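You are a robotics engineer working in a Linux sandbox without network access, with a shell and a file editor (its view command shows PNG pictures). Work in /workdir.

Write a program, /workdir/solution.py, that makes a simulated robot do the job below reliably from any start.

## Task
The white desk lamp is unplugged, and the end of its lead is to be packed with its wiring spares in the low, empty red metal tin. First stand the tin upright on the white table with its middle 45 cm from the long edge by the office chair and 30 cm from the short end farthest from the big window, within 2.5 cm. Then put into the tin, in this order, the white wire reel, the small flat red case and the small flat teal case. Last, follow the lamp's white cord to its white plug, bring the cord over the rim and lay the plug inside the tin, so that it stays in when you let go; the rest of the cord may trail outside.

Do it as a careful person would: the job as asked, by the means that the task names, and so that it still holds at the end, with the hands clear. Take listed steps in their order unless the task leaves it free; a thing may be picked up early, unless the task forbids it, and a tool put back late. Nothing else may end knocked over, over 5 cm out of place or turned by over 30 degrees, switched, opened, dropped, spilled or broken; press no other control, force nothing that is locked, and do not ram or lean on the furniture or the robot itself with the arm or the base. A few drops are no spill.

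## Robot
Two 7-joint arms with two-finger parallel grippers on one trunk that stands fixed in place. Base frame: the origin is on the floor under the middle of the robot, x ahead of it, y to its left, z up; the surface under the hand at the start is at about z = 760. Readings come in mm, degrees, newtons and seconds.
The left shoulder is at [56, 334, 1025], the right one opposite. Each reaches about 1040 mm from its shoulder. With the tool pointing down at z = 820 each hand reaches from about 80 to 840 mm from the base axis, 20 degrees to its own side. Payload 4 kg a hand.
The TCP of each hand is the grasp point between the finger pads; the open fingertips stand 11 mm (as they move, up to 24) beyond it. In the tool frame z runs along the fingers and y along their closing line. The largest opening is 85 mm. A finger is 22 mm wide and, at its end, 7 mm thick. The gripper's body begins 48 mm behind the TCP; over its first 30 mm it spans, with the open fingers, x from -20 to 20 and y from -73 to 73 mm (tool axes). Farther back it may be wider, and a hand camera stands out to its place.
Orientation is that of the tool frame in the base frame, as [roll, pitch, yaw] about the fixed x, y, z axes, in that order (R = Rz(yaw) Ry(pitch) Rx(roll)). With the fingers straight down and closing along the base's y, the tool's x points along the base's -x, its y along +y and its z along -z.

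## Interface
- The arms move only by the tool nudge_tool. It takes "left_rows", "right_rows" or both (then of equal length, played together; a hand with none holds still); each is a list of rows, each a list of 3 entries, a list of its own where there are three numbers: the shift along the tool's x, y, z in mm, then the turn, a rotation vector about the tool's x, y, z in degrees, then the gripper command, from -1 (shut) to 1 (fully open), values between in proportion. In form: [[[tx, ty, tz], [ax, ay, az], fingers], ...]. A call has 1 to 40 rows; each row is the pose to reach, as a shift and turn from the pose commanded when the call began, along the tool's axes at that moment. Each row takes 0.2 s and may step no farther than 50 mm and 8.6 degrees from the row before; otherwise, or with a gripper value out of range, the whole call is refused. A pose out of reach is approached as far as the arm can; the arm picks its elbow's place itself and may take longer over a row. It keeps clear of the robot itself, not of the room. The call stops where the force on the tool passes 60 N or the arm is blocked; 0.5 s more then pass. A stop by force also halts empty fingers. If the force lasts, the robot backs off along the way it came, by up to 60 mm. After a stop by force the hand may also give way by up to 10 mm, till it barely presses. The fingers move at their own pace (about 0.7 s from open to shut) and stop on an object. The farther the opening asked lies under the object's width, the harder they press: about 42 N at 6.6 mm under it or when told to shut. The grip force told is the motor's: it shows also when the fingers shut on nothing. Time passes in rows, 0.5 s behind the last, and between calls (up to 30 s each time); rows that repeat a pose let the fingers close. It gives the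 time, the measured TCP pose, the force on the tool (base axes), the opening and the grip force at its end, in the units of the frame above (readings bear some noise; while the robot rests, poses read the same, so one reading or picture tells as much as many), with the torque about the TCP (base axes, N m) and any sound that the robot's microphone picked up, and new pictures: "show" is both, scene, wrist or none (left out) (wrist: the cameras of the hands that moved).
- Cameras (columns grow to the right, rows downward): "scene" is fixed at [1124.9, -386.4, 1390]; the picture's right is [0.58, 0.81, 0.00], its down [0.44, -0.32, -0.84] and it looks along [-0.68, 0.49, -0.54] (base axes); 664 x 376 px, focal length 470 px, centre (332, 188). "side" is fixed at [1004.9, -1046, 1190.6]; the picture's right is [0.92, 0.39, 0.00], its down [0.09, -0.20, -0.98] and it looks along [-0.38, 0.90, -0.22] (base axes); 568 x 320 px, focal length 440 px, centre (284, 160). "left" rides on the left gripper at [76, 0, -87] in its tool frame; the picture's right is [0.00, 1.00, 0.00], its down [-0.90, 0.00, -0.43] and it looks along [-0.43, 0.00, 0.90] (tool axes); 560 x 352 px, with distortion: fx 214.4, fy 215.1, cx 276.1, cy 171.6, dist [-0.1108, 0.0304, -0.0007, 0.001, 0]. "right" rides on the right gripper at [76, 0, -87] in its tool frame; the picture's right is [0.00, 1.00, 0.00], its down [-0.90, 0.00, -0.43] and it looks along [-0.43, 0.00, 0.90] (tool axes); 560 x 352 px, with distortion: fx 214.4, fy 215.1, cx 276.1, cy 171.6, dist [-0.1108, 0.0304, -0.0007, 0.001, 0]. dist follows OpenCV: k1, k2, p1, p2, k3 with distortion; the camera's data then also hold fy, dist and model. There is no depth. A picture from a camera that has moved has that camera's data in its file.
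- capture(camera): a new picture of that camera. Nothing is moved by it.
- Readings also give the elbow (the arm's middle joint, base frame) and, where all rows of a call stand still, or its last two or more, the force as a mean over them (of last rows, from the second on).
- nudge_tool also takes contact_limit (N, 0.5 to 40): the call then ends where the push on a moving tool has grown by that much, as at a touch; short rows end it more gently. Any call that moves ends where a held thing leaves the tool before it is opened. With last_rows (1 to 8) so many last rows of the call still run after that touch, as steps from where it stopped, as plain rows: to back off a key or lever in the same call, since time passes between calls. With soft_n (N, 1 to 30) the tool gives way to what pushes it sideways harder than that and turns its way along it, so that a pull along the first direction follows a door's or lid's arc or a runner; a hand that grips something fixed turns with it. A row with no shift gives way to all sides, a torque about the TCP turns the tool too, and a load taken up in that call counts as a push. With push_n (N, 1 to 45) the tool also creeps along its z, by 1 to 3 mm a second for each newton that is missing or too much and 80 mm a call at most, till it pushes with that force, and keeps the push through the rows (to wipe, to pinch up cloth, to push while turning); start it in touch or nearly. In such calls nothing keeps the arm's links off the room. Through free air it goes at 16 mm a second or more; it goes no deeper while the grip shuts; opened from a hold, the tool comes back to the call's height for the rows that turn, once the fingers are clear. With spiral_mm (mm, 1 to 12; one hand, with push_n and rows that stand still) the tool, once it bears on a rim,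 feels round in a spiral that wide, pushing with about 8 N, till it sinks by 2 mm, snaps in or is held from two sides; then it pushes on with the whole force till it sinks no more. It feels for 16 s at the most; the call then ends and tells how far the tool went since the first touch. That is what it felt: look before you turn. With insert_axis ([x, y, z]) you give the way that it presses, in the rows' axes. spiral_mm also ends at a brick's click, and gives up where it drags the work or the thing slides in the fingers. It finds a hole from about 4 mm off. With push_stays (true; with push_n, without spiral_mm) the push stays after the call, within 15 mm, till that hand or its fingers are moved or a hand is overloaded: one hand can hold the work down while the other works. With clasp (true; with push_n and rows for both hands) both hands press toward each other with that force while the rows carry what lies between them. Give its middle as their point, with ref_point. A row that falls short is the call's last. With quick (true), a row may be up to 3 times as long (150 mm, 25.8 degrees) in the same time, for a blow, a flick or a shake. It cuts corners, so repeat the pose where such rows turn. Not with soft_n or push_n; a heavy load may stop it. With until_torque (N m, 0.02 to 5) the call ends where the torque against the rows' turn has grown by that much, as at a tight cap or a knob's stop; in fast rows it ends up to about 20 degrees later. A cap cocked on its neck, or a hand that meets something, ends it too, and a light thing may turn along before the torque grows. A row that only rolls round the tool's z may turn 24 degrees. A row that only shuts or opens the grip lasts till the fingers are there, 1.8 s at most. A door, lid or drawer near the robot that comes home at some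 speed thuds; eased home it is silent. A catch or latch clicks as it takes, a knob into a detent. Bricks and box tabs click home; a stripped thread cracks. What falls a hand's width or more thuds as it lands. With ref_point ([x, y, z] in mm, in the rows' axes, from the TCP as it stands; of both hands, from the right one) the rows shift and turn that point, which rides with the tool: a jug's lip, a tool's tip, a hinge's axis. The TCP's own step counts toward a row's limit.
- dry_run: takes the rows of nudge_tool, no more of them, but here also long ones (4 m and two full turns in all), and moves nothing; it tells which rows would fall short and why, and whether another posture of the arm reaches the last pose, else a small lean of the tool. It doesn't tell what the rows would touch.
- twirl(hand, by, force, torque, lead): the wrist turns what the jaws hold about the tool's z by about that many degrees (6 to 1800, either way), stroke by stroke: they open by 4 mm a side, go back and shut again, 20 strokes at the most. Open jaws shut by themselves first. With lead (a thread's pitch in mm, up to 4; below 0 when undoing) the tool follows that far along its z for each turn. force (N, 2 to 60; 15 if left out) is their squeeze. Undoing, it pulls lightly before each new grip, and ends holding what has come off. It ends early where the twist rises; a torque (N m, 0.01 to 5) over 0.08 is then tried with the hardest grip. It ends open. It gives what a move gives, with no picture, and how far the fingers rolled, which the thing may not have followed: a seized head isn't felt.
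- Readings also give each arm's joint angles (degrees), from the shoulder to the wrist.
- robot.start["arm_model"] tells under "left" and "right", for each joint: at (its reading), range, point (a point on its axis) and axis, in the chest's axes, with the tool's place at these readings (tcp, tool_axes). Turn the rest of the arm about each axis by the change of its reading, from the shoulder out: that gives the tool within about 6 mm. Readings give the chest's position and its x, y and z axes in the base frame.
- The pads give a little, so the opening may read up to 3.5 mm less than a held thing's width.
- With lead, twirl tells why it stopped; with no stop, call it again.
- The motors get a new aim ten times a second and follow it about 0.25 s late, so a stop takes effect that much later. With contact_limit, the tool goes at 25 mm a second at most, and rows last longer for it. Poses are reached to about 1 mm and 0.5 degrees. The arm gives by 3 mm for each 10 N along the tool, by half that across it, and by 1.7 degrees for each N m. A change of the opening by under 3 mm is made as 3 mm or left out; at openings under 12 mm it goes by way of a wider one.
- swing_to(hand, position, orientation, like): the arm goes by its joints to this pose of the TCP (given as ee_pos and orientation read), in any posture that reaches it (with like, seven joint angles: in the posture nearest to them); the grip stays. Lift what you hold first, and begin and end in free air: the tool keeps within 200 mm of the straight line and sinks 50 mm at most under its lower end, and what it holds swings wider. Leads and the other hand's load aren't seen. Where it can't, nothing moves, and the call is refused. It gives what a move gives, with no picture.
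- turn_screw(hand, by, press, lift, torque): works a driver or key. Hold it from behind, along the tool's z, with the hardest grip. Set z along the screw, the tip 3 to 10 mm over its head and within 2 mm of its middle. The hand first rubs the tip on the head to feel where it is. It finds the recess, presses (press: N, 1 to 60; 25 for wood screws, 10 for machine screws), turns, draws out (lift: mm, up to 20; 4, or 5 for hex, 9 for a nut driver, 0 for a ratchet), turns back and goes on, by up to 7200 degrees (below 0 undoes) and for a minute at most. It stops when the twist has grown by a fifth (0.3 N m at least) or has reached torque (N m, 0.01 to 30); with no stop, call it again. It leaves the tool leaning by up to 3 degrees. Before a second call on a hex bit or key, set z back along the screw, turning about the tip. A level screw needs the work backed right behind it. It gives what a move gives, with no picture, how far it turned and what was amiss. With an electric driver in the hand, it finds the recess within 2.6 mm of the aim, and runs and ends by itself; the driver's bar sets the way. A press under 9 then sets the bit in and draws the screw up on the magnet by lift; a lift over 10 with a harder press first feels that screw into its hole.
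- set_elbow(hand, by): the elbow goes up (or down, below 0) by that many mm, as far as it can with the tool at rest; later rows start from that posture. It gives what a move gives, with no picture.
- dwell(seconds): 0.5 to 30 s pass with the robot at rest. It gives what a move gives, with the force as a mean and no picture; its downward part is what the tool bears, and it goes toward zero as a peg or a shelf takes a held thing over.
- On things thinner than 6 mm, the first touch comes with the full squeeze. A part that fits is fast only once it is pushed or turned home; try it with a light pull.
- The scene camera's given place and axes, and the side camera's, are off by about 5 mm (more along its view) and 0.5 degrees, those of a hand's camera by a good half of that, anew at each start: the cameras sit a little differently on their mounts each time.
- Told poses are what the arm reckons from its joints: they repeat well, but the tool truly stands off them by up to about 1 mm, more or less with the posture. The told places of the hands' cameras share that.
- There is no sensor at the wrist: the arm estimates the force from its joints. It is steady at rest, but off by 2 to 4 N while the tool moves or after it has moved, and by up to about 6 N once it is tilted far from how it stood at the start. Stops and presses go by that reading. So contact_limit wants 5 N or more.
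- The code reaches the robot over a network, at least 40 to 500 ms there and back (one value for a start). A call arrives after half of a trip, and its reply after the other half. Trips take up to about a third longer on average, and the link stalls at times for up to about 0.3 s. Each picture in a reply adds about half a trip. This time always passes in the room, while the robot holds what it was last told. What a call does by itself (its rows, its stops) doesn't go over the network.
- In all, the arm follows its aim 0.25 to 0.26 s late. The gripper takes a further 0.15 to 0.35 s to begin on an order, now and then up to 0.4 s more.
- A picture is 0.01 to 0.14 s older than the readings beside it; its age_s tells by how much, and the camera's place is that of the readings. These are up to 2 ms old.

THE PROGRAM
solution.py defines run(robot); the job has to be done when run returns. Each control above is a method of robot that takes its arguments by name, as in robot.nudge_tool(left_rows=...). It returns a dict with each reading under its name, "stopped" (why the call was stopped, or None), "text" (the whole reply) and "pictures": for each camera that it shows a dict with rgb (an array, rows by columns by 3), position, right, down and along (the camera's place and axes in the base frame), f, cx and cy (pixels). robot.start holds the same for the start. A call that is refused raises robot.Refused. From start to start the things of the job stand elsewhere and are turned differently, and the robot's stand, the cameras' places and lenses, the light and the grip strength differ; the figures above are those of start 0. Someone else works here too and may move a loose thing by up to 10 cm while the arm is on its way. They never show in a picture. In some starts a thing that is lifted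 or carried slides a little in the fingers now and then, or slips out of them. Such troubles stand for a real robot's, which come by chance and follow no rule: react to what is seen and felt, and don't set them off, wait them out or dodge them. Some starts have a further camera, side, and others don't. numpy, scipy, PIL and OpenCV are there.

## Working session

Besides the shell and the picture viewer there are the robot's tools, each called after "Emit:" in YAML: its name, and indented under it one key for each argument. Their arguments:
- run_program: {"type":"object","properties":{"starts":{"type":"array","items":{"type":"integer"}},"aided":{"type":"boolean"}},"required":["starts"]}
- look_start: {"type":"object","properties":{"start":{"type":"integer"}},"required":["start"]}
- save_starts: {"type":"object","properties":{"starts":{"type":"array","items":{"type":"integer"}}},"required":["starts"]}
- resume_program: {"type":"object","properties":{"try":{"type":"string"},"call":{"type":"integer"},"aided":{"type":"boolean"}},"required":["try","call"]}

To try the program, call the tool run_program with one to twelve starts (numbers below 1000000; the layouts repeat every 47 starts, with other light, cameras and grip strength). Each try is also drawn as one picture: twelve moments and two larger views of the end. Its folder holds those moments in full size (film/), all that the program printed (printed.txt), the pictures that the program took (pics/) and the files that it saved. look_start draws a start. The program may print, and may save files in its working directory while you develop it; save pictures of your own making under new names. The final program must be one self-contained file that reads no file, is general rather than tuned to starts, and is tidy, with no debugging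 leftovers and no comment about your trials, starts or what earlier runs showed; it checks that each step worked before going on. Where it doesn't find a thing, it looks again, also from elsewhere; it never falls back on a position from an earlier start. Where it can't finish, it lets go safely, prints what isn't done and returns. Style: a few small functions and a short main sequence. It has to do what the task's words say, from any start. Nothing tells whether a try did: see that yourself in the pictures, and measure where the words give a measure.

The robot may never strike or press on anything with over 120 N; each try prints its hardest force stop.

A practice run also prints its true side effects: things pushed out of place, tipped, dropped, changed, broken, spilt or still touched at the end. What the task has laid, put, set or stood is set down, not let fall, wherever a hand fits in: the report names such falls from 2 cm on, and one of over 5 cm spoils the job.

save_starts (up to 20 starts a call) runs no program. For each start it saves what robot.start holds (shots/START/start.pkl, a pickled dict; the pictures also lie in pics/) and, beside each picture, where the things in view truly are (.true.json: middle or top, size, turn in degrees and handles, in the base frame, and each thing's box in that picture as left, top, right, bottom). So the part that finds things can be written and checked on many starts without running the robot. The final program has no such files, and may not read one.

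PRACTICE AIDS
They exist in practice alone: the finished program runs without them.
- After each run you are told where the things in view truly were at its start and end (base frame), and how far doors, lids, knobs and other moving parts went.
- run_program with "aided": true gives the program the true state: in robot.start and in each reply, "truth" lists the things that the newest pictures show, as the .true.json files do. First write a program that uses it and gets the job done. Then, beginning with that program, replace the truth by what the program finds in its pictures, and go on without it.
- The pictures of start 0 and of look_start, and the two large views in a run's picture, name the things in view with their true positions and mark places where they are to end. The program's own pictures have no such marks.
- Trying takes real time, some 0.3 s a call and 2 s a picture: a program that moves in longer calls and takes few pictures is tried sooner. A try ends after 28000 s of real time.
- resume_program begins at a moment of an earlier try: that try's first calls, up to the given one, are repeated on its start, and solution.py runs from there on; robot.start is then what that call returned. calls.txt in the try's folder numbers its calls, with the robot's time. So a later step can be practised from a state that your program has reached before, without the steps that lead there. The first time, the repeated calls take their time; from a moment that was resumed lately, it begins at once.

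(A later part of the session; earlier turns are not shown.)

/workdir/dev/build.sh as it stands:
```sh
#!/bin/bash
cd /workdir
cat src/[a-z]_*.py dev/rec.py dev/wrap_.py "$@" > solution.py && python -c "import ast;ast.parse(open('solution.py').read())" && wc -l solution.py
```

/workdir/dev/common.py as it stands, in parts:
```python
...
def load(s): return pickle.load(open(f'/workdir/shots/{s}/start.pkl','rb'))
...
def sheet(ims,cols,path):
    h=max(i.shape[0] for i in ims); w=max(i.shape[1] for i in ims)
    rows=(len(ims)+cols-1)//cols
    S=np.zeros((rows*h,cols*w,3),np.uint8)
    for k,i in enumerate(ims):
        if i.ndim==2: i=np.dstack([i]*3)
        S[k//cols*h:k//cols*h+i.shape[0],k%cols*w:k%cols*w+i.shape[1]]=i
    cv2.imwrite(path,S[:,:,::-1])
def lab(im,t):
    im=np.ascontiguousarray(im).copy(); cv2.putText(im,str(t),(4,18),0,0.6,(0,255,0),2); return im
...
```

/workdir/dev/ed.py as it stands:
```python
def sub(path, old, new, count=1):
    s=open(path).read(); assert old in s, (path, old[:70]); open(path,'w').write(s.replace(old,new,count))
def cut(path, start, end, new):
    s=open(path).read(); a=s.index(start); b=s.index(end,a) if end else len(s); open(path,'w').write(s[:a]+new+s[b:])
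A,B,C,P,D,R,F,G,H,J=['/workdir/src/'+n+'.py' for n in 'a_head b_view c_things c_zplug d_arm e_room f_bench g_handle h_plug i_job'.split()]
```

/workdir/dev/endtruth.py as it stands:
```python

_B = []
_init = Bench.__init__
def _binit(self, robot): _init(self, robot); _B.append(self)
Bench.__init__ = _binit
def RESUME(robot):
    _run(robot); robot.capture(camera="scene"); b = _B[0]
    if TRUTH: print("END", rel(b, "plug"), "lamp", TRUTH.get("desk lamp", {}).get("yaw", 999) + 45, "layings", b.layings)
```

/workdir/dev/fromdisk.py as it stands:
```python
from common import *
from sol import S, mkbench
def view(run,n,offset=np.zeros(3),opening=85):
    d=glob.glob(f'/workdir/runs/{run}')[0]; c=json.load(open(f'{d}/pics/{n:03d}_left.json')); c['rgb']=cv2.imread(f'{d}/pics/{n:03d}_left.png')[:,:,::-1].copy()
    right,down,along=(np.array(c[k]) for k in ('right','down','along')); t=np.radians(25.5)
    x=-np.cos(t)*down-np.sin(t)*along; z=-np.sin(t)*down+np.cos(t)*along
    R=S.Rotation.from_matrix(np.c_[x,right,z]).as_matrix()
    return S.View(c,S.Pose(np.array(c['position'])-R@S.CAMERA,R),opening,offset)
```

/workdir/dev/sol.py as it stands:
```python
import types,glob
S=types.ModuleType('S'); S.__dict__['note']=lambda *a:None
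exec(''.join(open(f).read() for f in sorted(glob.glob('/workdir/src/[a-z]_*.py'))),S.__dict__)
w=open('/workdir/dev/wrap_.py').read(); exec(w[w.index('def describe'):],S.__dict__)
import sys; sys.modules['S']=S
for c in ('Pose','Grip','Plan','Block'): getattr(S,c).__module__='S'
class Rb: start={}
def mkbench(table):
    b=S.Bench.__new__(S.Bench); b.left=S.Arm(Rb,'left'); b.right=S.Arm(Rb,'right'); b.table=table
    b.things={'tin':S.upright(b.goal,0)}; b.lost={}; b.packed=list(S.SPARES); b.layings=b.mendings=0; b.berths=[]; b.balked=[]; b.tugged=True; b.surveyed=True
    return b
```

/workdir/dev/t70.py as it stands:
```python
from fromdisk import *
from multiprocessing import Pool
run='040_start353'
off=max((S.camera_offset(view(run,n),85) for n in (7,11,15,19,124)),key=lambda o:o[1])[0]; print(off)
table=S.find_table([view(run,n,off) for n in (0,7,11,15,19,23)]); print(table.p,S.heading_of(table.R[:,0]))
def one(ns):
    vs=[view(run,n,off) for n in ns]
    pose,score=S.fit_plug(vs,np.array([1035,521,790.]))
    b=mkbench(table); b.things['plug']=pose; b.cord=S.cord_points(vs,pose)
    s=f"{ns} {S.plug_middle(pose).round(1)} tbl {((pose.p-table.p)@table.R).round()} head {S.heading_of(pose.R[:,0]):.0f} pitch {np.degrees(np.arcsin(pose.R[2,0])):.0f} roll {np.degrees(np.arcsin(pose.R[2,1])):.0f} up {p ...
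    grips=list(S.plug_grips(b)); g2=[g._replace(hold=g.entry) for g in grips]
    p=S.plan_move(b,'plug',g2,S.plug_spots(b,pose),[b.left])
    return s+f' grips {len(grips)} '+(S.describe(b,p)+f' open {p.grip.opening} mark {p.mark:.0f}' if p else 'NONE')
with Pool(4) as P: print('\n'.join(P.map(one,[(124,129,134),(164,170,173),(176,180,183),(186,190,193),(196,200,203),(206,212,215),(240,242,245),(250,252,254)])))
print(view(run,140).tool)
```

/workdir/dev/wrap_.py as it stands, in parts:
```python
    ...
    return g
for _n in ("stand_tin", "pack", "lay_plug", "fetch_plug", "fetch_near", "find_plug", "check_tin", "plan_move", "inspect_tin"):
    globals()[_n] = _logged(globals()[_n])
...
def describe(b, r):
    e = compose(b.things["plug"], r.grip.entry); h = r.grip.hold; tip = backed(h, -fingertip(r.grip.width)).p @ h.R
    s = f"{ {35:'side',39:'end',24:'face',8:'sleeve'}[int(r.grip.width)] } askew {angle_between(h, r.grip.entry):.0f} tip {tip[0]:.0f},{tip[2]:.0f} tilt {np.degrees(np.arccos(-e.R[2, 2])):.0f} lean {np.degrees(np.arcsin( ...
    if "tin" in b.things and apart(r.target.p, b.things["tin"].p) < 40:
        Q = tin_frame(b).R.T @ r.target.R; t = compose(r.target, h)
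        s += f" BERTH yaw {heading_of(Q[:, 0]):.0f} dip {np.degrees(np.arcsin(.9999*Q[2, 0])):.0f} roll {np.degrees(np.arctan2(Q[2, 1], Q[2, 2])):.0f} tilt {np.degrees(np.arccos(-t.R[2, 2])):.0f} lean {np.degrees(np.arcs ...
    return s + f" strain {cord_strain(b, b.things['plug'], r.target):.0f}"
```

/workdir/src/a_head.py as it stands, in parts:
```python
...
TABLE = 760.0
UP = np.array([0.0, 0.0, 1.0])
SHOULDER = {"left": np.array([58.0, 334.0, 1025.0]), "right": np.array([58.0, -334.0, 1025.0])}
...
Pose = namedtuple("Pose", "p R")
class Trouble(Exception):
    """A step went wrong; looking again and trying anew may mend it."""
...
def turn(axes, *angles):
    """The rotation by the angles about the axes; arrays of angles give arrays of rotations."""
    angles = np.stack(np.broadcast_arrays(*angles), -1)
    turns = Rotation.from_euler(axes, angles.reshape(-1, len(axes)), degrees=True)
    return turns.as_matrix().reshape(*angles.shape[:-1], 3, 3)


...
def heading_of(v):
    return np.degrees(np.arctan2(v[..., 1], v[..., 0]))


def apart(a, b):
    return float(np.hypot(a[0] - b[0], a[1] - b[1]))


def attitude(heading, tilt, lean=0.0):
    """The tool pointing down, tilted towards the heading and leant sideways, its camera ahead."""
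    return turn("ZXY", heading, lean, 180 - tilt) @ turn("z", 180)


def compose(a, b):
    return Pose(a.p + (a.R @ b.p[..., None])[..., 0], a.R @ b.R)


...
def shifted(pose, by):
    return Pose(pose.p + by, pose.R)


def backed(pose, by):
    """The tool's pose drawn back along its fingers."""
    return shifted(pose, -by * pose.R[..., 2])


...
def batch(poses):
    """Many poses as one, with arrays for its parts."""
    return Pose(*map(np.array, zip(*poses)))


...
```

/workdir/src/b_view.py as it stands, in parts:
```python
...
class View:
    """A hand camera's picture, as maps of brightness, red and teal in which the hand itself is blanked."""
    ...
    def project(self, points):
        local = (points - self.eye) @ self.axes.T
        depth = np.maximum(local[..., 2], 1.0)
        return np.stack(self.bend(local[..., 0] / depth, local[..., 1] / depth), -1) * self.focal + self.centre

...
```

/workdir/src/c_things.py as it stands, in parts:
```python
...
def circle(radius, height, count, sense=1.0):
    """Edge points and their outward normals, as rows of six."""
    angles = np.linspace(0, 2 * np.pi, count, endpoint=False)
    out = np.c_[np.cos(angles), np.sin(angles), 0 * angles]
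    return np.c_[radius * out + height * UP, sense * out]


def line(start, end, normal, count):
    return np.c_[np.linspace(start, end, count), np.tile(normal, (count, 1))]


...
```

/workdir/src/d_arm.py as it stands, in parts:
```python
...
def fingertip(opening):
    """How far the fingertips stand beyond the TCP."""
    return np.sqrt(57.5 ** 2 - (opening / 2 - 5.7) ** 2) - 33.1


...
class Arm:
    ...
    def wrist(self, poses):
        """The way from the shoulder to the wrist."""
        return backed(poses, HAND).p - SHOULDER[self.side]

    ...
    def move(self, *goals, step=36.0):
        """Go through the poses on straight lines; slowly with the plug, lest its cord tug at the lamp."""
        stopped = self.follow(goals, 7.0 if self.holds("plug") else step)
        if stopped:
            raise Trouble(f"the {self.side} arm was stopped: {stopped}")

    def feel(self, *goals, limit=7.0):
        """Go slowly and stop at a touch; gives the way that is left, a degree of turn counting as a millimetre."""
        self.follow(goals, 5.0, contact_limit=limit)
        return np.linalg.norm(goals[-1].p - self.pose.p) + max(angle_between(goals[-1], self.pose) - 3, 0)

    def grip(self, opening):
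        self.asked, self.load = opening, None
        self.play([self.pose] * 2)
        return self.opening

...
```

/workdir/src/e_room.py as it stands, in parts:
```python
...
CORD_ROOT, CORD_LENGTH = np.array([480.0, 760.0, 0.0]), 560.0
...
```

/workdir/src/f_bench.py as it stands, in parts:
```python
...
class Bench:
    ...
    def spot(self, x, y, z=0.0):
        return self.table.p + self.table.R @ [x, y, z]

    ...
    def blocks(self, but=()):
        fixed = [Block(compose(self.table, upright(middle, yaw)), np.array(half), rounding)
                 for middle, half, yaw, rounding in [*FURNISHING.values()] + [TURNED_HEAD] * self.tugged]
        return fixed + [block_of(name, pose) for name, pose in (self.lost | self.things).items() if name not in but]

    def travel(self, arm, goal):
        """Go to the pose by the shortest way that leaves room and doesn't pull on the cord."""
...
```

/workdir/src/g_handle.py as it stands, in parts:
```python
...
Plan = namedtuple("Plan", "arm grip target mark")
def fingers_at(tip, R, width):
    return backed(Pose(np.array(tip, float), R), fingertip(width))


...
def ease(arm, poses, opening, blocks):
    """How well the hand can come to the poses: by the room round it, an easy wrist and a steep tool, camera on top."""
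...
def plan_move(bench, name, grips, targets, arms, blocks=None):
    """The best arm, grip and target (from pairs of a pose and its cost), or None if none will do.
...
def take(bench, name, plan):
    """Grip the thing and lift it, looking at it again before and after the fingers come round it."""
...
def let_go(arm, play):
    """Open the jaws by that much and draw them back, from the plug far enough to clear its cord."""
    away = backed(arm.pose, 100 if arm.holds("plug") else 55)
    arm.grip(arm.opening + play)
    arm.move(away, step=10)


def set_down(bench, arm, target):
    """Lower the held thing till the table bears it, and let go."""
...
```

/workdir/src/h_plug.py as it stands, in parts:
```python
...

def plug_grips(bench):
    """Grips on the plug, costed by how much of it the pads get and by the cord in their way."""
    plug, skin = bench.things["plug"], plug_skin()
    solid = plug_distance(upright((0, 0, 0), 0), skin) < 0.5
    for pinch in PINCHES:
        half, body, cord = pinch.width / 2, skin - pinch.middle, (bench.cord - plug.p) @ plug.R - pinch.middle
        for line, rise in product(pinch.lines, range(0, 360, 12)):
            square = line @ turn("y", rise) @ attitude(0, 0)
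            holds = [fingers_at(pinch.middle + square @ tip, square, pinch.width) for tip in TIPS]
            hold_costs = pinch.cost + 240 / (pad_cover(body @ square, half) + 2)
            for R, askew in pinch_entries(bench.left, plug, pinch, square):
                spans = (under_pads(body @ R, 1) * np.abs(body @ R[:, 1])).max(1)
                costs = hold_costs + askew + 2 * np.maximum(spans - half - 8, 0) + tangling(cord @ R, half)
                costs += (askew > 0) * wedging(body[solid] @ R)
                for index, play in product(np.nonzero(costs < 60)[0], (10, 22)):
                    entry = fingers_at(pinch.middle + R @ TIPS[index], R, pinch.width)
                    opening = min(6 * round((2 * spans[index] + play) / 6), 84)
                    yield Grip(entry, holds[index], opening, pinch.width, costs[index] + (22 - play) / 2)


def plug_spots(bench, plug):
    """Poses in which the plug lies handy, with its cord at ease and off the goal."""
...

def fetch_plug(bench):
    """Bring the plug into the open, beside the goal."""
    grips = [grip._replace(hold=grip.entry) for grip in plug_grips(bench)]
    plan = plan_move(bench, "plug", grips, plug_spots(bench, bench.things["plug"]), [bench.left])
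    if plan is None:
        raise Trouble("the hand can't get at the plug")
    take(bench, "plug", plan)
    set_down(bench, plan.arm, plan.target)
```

View /workdir/tmp/a.png

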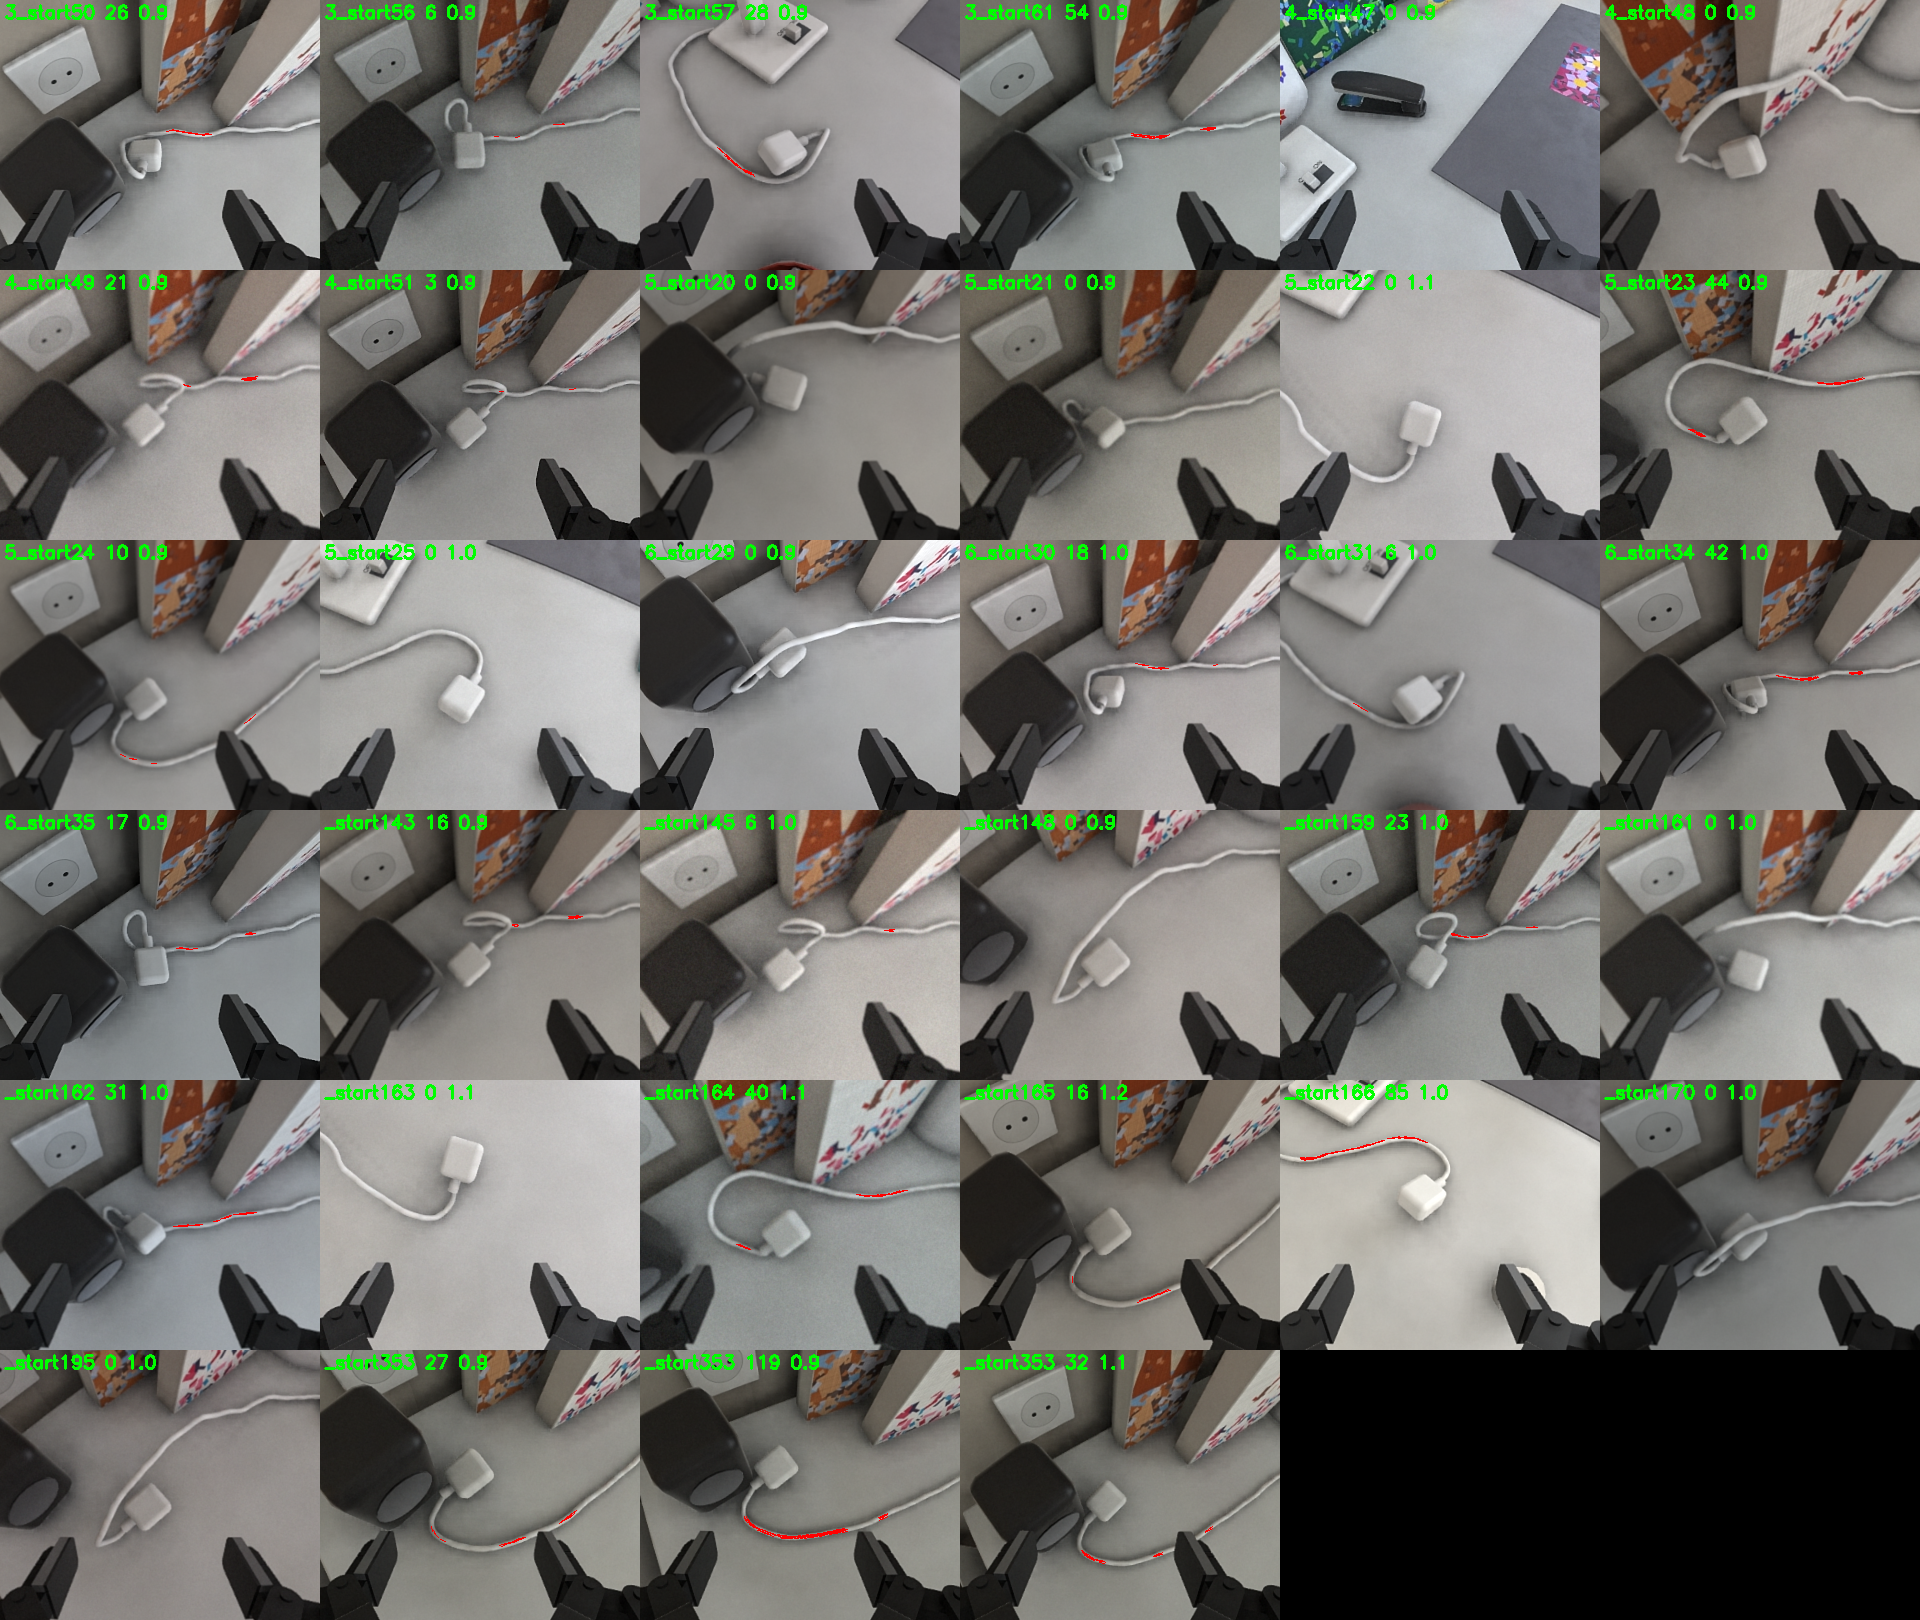

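```bash
cd /workdir/dev; cat > t72.py <<'E'
from fromdisk import *
import sys
F=pickle.load(open('far2.pkl','rb'))
def cands(f,top=14):
    run,n,table,pose,cord,vs=f
    b=mkbench(S.Pose(*table)); pose=S.Pose(*pose); b.things['plug']=pose; b.cord=cord
    G=list(S.plug_grips(b)); b.cord=cord[:0]; G0={(g.opening,g.entry.p.round(2).tobytes(),g.entry.R.round(3).tobytes()):g for g in S.plug_grips(b)}
    G={(g.opening,g.entry.p.round(2).tobytes(),g.entry.R.round(3).tobytes()):g for g in G}
    rows=[]; blocks=b.blocks(['plug'])
    for op in {k[0] for k in G0}:
        ks=[k for k in G0 if k[0]==op]; E=S.compose(pose,S.batch(G0[k].entry for k in ks))
        e=S.ease(b.left,E,op,blocks); far=np.linalg.norm(b.left.wrist(E),axis=1)
        rows+=[(m-G0[k].cost,m,G0[k],G[k].cost-G0[k].cost if k in G else 99,w) for k,m,w in zip(ks,e,far) if m>-np.inf]
    rows.sort(key=lambda r:-r[0]); print(run,n,len(G0),len(rows))
    for s,m,g,t,w in rows[:top]: print(f'  {s:.0f} ease {m:.0f} cost {g.cost:.0f} tangle {t:.0f} wrist {w:.0f} open {g.opening}',S.describe(b,S.Plan(b.left,g,pose,0)))
for f in F[-3:]: cands(f)
E
python t72.py
```

```text
040_start353 134 1093 97
  -21 ease -3 cost 18 tangle 31 wrist 721 open 66 end askew 8 tip -15,-0 tilt 55 lean 26 twist 57 gap 14 strain 0
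  -27 ease -3 cost 24 tangle 31 wrist 721 open 54 end askew 8 tip -15,-0 tilt 55 lean 26 twist 57 gap 14 strain 0
  -29 ease -2 cost 27 tangle 31 wrist 717 open 66 end askew 8 tip -15,-4 tilt 55 lean 26 twist 57 gap 17 strain 0
  -31 ease -4 cost 28 tangle 30 wrist 716 open 78 end askew 11 tip -10,-8 tilt 55 lean 32 twist 65 gap 21 strain 0
  -32 ease -3 cost 28 tangle 30 wrist 722 open 54 end askew 11 tip -15,-0 tilt 55 lean 32 twist 65 gap 17 strain 0
  -35 ease -4 cost 31 tangle 99 wrist 718 open 66 end askew 11 tip -15,-4 tilt 55 lean 32 twist 65 gap 21 strain 0
  -35 ease -2 cost 33 tangle 31 wrist 717 open 54 end askew 8 tip -15,-4 tilt 55 lean 26 twist 57 gap 17 strain 0
  -37 ease -4 cost 34 tangle 30 wrist 716 open 66 end askew 11 tip -10,-8 tilt 55 lean 32 twist 65 gap 20 strain 0
  -39 ease -13 cost 27 tangle 30 wrist 705 open 66 end askew 11 tip -10,-8 tilt 66 lean 32 twist 76 gap 20 strain 0
  -40 ease -22 cost 18 tangle 31 wrist 721 open 66 end askew 8 tip 15,0 tilt 55 lean -26 twist 123 gap 14 strain 0
  -41 ease -4 cost 37 tangle 99 wrist 718 open 54 end askew 11 tip -15,-4 tilt 55 lean 32 twist 65 gap 20 strain 0
  -44 ease -11 cost 32 tangle 31 wrist 708 open 54 end askew 8 tip -15,-4 tilt 66 lean 25 twist 67 gap 16 strain 0
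  -45 ease -13 cost 33 tangle 30 wrist 705 open 54 end askew 11 tip -10,-8 tilt 66 lean 32 twist 76 gap 19 strain 0
  -46 ease -22 cost 24 tangle 31 wrist 721 open 54 end askew 8 tip 15,0 tilt 55 lean -26 twist 123 gap 14 strain 0
040_start353 173 896 4
  -84 ease -27 cost 56 tangle 99 wrist 714 open 84 end askew 16 tip -5,-8 tilt 69 lean 26 twist 73 gap 1 strain 0
  -87 ease -30 cost 57 tangle 99 wrist 714 open 84 end askew 16 tip 0,-8 tilt 69 lean 26 twist 73 gap -1 strain 0
  -87 ease -29 cost 59 tangle 99 wrist 714 open 84 end askew 18 tip 0,-8 tilt 69 lean 33 twist 80 gap 2 strain 0
  -87 ease -29 cost 59 tangle 99 wrist 714 open 84 end askew 18 tip -5,-8 tilt 69 lean 19 twist 62 gap -2 strain 0
040_start353 254 1596 3
  -69 ease -29 cost 40 tangle 4 wrist 718 open 48 side askew 45 tip 15,4 tilt 62 lean -53 twist 75 gap -1 strain 0
  -74 ease -29 cost 45 tangle 3 wrist 714 open 48 side askew 45 tip 10,0 tilt 62 lean -53 twist 75 gap -0 strain 0
  -76 ease -36 cost 40 tangle 4 wrist 718 open 48 side askew 45 tip -15,4 tilt 62 lean 53 twist 105 gap -1 strain 0
```

```bash
cd /workdir/dev; cat > t73.py <<'E'
from fromdisk import *
from itertools import product
from sol import S
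np_=np
F=pickle.load(open('far2.pkl','rb'))
def cord_pinches(bench):
    low=bench.cord[bench.cord[:,2]<S.TABLE+5]
    for point in low:
        near=low[np.linalg.norm(low-point,axis=1)<14,:2]
        if len(near)>6 and S.apart(near.mean(0),point)<3:
            along=S.heading_of(np.linalg.eigh(np.cov(near.T))[1][:,1])
            for flip,askew,tilt in product((0,180),range(-45,46,15),(30,40,50,60)):
                R=S.attitude(along+flip+askew,tilt)
                yield S.fingers_at(np.r_[near.mean(0),S.TABLE]+11*R[:,0],R,4),abs(askew)/4
ims=[]; seen=set()
for run,n,table,pose,cord,vs in F:
    if run in seen and '353' not in run: continue
    seen.add(run)
    b=mkbench(S.Pose(*table)); pose=S.Pose(*pose); b.things['plug']=pose; b.cord=cord
    if S.apart(pose.p,S.SHOULDER['left'])<930: continue
    v=S.View(vs[0][0],S.Pose(*vs[0][1]),*vs[0][2:])
    im=np.ascontiguousarray(v.picture['rgb']).copy()
    for p in cord[cord[:,2]<S.TABLE+5]:
        cv2.circle(im,tuple(v.project(p).round().astype(int)),1,(255,0,0),-1)
    C=list(cord_pinches(b)); s='none'
    if C:
        T=S.batch(t for t,_ in C); m=S.ease(b.left,T,40,b.blocks())-[c for _,c in C]
        if m.max()>-np.inf:
            t,c=C[m.argmax()]; s=f'{m.max():.0f} a{c*4:.0f} t{np.degrees(np.arccos(-t.R[2,2])):.0f}'
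            tip=S.backed(t,-S.fingertip(4)).p-11*t.R[:,0]
            a,c=v.project(np.array([tip-20*t.R[:,1],tip+20*t.R[:,1]])).round().astype(int); cv2.line(im,tuple(a),tuple(c),(0,0,255),2)
    ims.append(lab(im[20:290,130:450],f'{run[-5:]} {s}'))
sheet(ims,6,'/workdir/tmp/a.png'); print(len(ims))
E
python t73.py
```

```text
26
```

View /workdir/tmp/a.png

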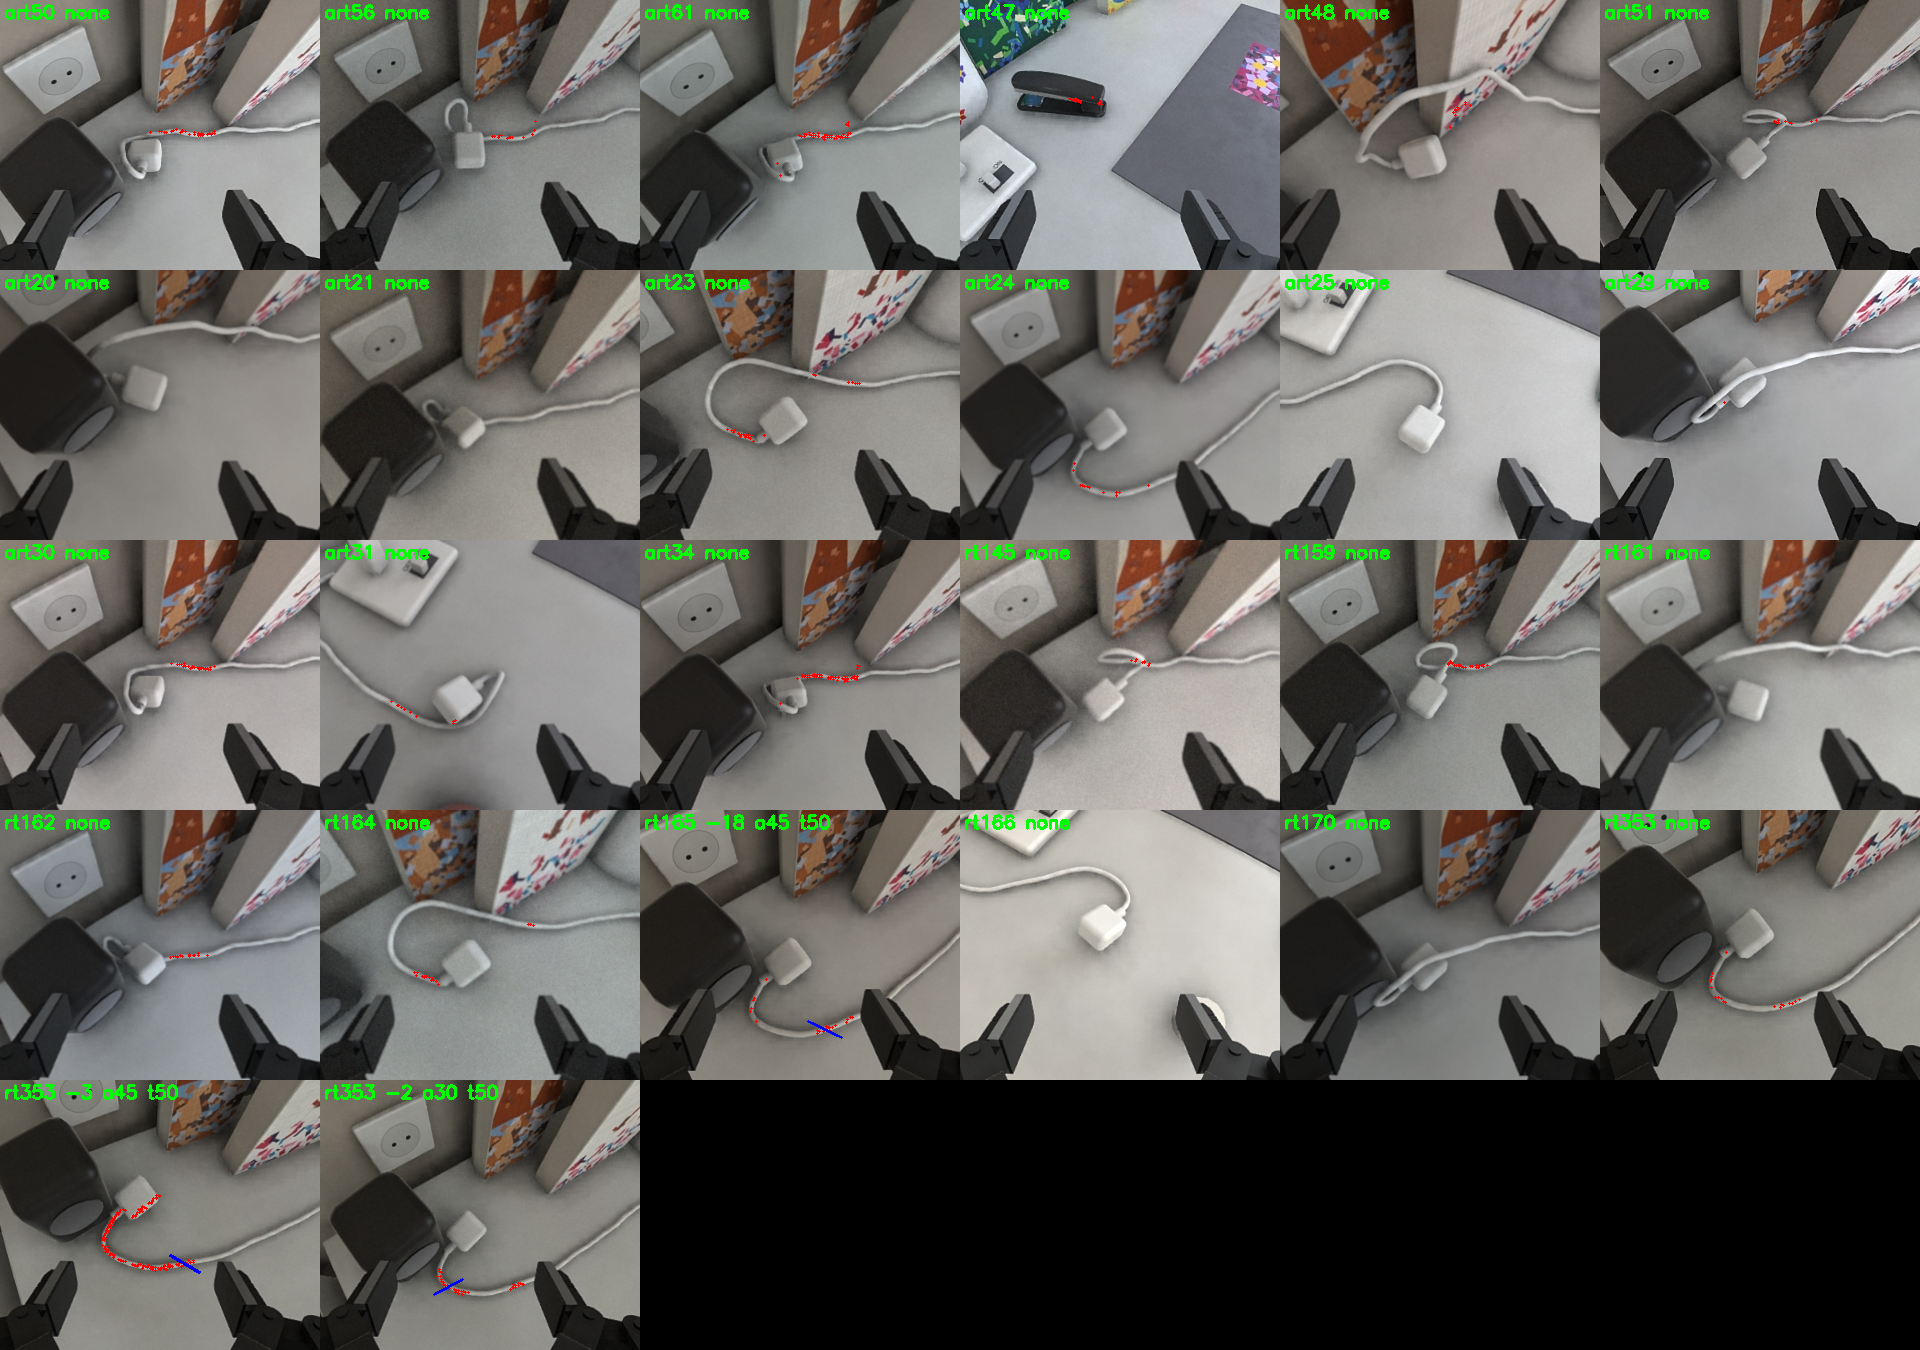

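```bash
cd /workdir/dev; python - <<'E'
from ed import *
sub(H,'''def plug_grips(bench):
    """Grips on the plug, costed by how much of it the pads get and by the cord in their way."""''','''def plug_grips(bench, limit=60):
    """Grips on the plug, costed (up to the limit) by how much of it the pads get and by the cord in their way."""''')
sub(H,'np.nonzero(costs < 60)','np.nonzero(costs < limit)')
cut(H,'def fetch_plug','    take(bench, "plug", plan)','''def fetch_plug(bench):
    """Bring the plug into the open, beside the goal; by a poor grip if there is no good one."""
    for limit in (60, 100):
        grips = [grip._replace(hold=grip.entry) for grip in plug_grips(bench, limit)]
        plan = plan_move(bench, "plug", grips, plug_spots(bench, bench.things["plug"]), [bench.left])
        if plan:
            break
    else:
        raise Trouble("the hand can't get at the plug")
''')
E
grep -n "def fetch_plug" -A14 ../src/h_plug.py
sed -i "s/grips=list(S.plug_grips(b)); g2/grips=list(S.plug_grips(b,100)); g2/" t70.py; python t70.py | cut -c1-230; bash build.sh dev/endtruth.py
```

```text
189:def fetch_plug(bench):
190-    """Bring the plug into the open, beside the goal; by a poor grip if there is no good one."""
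191-    for limit in (60, 100):
192-        grips = [grip._replace(hold=grip.entry) for grip in plug_grips(bench, limit)]
193-        plan = plan_move(bench, "plug", grips, plug_spots(bench, bench.things["plug"]), [bench.left])
194-        if plan:
195-            break
196-    else:
197-        raise Trouble("the hand can't get at the plug")
198-    take(bench, "plug", plan)
199-    set_down(bench, plan.arm, plan.target)
[ 3.62346709  0.47078666 -7.39792299]
[292.86630535  35.04036514 760.        ] -45.19999999999958
(124, 129, 134) [1035.7  519.3  782.3] tbl [176. 868.  31.] head 135 pitch -22 roll -1 up 0.93 score 2.43 cord 320 grips 1296 end askew 0 tip -15,0 tilt 57 lean 27 twist 59 gap 14 strain 1 open 54 mark -120
(164, 170, 173) [1042.3  537.2  779.4] tbl [169. 884.  28.] head 146 pitch -19 roll -7 up 0.94 score 2.61 cord 1672 grips 1014 NONE
(176, 180, 183) [1042.1  537.8  780.4] tbl [169. 883.  29.] head 145 pitch -19 roll -13 up 0.92 score 2.60 cord 535 grips 1250 end askew 0 tip -15,-8 tilt 60 lean 28 twist 64 gap 5 strain 1 open 66 mark -175
(186, 190, 193) [1042.   537.5  781.3] tbl [168. 883.  30.] head 144 pitch -22 roll -13 up 0.90 score 2.60 cord 544 grips 1586 NONE
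(196, 200, 203) [1042.   537.9  781. ] tbl [168. 883.  30.] head 144 pitch -20 roll -13 up 0.91 score 2.60 cord 466 grips 2202 end askew 0 tip -5,-8 tilt 61 lean 30 twist 65 gap 1 strain 3 open 84 mark -182
(206, 212, 215) [1041.9  537.8  780.4] tbl [169. 883.  29.] head 145 pitch -18 roll -13 up 0.93 score 2.61 cord 596 grips 1168 NONE
(240, 242, 245) [1039.4  537.2  783.4] tbl [167. 882.  32.] head 145 pitch -18 roll -8 up 0.94 score 2.59 cord 204 grips 1484 end askew 0 tip -15,0 tilt 65 lean 26 twist 68 gap -1 strain 18 open 54 mark -162
(250, 252, 254) [1039.3  537.9  782. ] tbl [168. 882.  31.] head 147 pitch -12 roll -8 up 0.97 score 2.58 cord 250 grips 1722 side askew 0 tip 15,4 tilt 61 lean -52 twist 75 gap -2 strain 6 open 48 mark -136
Pose(p=array([959.98654553, 474.40633716, 831.08436811]), R=array([[ 0.25524868,  0.56621422,  0.78374075],
       [ 0.21803274, -0.82341989,  0.52387156],
       [ 0.94197125,  0.03716362, -0.33363008]]))
1586 solution.py
```

```bash
cd /workdir/dev; python - <<'E'
from ed import *
sub(H,'''def plug_grips(bench, limit=60):
    """Grips on the plug, costed (up to the limit) by how much of it the pads get and by the cord in their way."""''','''def plug_grips(bench):
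    """Grips on the plug, costed by how much of it the pads get and by the cord in their way."""''')
sub(H,'np.nonzero(costs < limit)','np.nonzero(costs < 60)')
cut(H,'def fetch_plug','',
'''def cord_pinch(bench):
    """The best pose of the tool round the cord where it lies on the table, or None."""
    low, pinches = bench.cord[bench.cord[:, 2] < TABLE + 9, :2], []
    for point in np.unique(low, axis=0):
        near = low[np.linalg.norm(low - point, axis=1) < 14]
        if len(near) > 6 and np.ptp(near, axis=0).max() > 14 and apart(near.mean(0), point) < 3:
            along = heading_of(np.linalg.svd(near - near.mean(0))[2][0])
            for flip, askew, tilt in product((0, 180), range(-45, 46, 15), (30, 40, 50, 60)):
                R = attitude(along + flip + askew, tilt)
                pinches.append((fingers_at([*near.mean(0), TABLE] + 11 * R[:, 0], R, 4), abs(askew) / 3))
    if not pinches:
        return None
    marks = ease(bench.left, batch(pose for pose, _ in pinches), 40, bench.blocks()) - [cost for _, cost in pinches]
    return pinches[marks.argmax()][0] if marks.max() > -np.inf else None


def tow_plug(bench, pinch):
    """Take the cord and swing it about the lamp, so that the plug trails into the open."""
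    arm, root, tip = bench.left, bench.spot(*CORD_ROOT), backed(pinch, -fingertip(4)).p
    way = root + bench.table.R @ turn("z", 205)[:, 0] * (apart(tip, root) - 10) - tip
    arm.asked = 40
    bench.travel(arm, shifted(pinch, 45 * UP))
    arm.feel(shifted(pinch, -3 * UP))
    held = arm.grip(0) > 1
    arm.move(shifted(pinch, 15 * UP), shifted(pinch, held * way + 20 * UP), step=7)
    let_go(arm, 40)
    if not held:
        raise Trouble("the fingers missed the cord")
    del bench.things["plug"]


def fetch_plug(bench):
    """Bring the plug into the open, beside the goal; by its cord if it offers no fair grip."""
    grips = [grip._replace(hold=grip.entry) for grip in plug_grips(bench)]
    plan = plan_move(bench, "plug", grips, plug_spots(bench, bench.things["plug"]), [bench.left])
    pinch = cord_pinch(bench) if plan is None or plan.mark < -110 else None
    if pinch:
        tow_plug(bench, pinch)
    elif plan:
        take(bench, "plug", plan)
        set_down(bench, plan.arm, plan.target)
    else:
        raise Trouble("the hand can't get at the plug")


''')
E
tail -5 ../src/h_plug.py; head -3 ../src/i_job.py
cat > t73.py <<'E'
from fromdisk import *
F=pickle.load(open('far2.pkl','rb'))
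ims=[]; seen=set()
for run,n,table,pose,cord,vs in F:
    b=mkbench(S.Pose(*table)); pose=S.Pose(*pose); b.things['plug']=pose; b.cord=cord
    t=S.cord_pinch(b)
    if t is None: continue
    for k in (0,1):
        v=S.View(vs[k][0],S.Pose(*vs[k][1]),*vs[k][2:])
        im=np.ascontiguousarray(v.picture['rgb']).copy()
        for p in cord[cord[:,2]<S.TABLE+9]: cv2.circle(im,tuple(v.project(p).round().astype(int)),1,(255,0,0),-1)
        tip=S.backed(t,-S.fingertip(4)).p-11*t.R[:,0]
        a,c=v.project(np.array([tip-20*t.R[:,1],tip+20*t.R[:,1]])).round().astype(int); cv2.line(im,tuple(a),tuple(c),(0,0,255),2)
        ims.append(lab(im[20:290,130:450],f'{run[-5:]} t{np.degrees(np.arccos(-t.R[2,2])):.0f}'))
sheet(ims,6,'/workdir/tmp/a.png'); print(len(ims))
E
python t73.py
```

```text
        set_down(bench, plan.arm, plan.target)
    else:
        raise Trouble("the hand can't get at the plug")




# ---------------------------------------------------------------- the steps of the job
20
```

View /workdir/tmp/a.png

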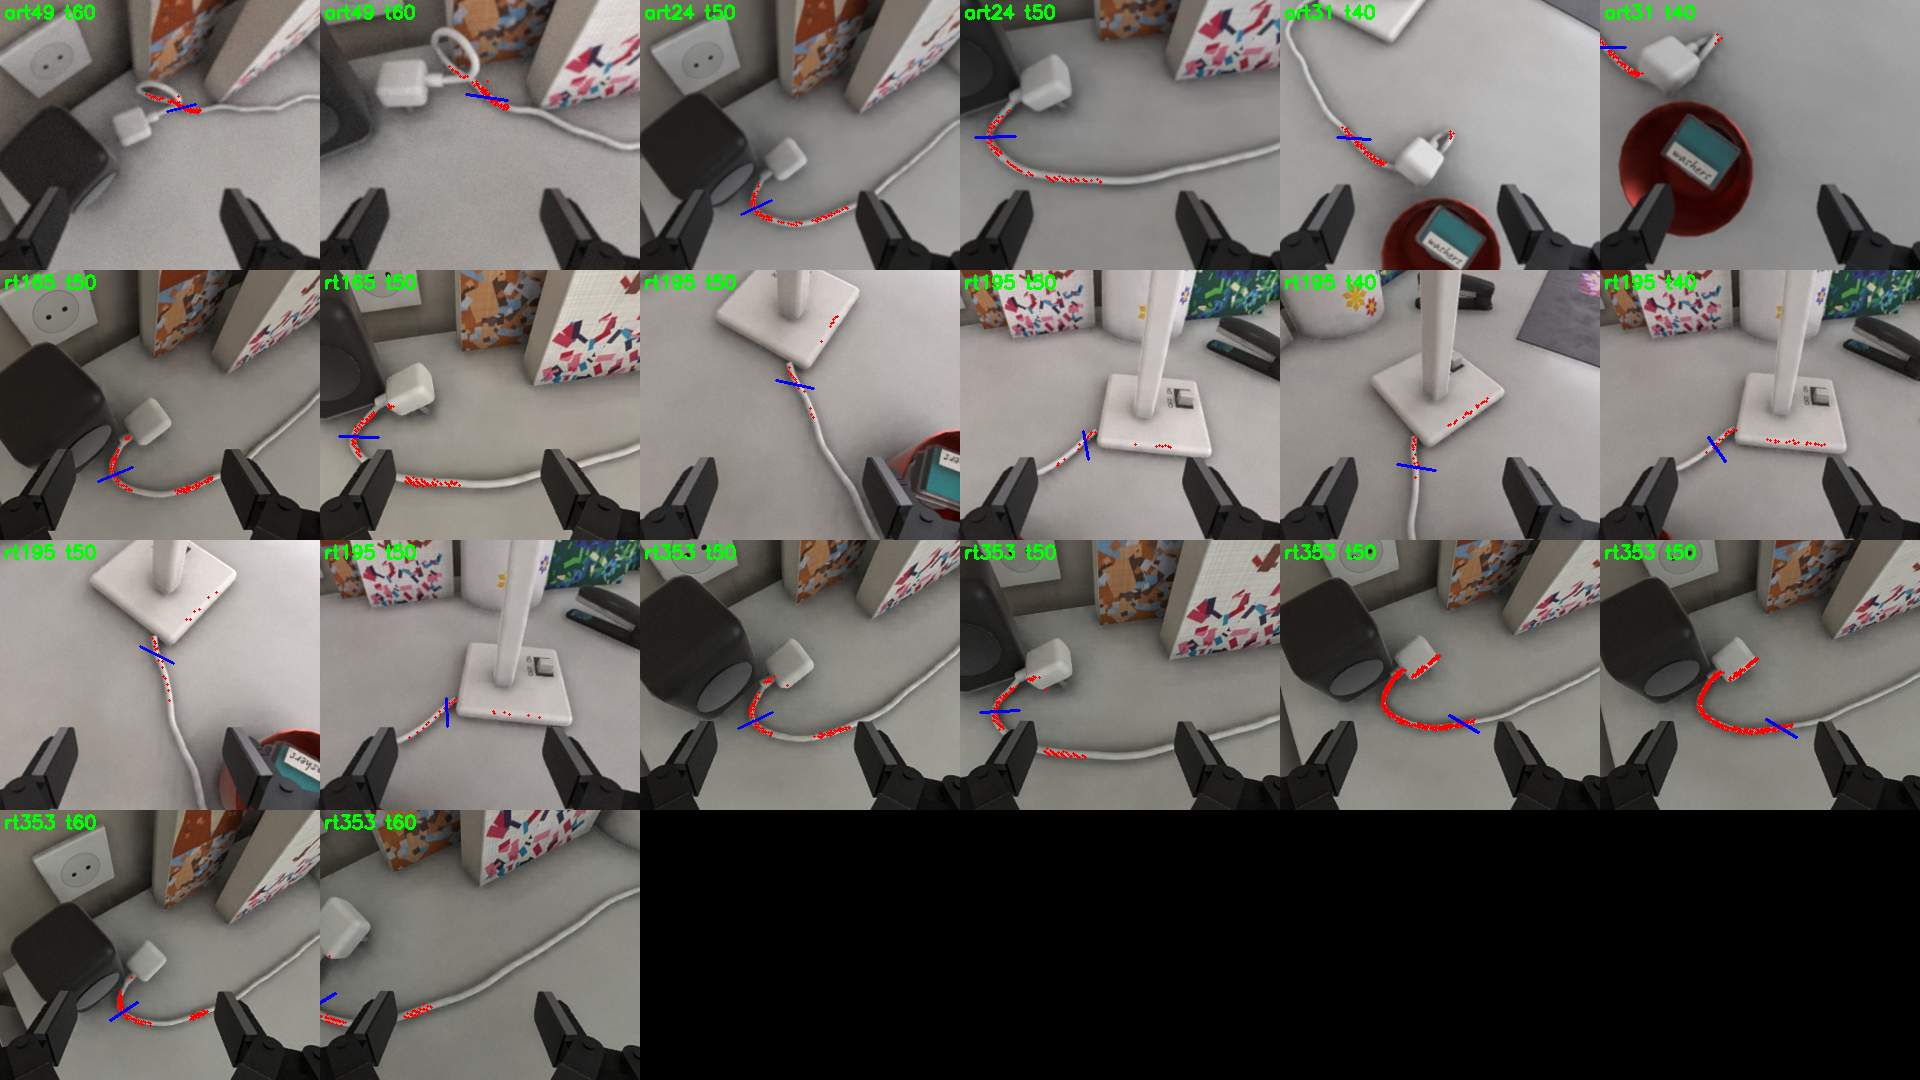

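```bash
cd /workdir/dev; python - <<'E'
from ed import *
s=open(H).read().rstrip('\n')+'\n'; open(H,'w').write(s)
sub('/workdir/dev/wrap_.py','"fetch_plug", ','"fetch_plug", "tow_plug", ')
E
bash build.sh dev/endtruth.py
```

```text
1618 solution.py
```

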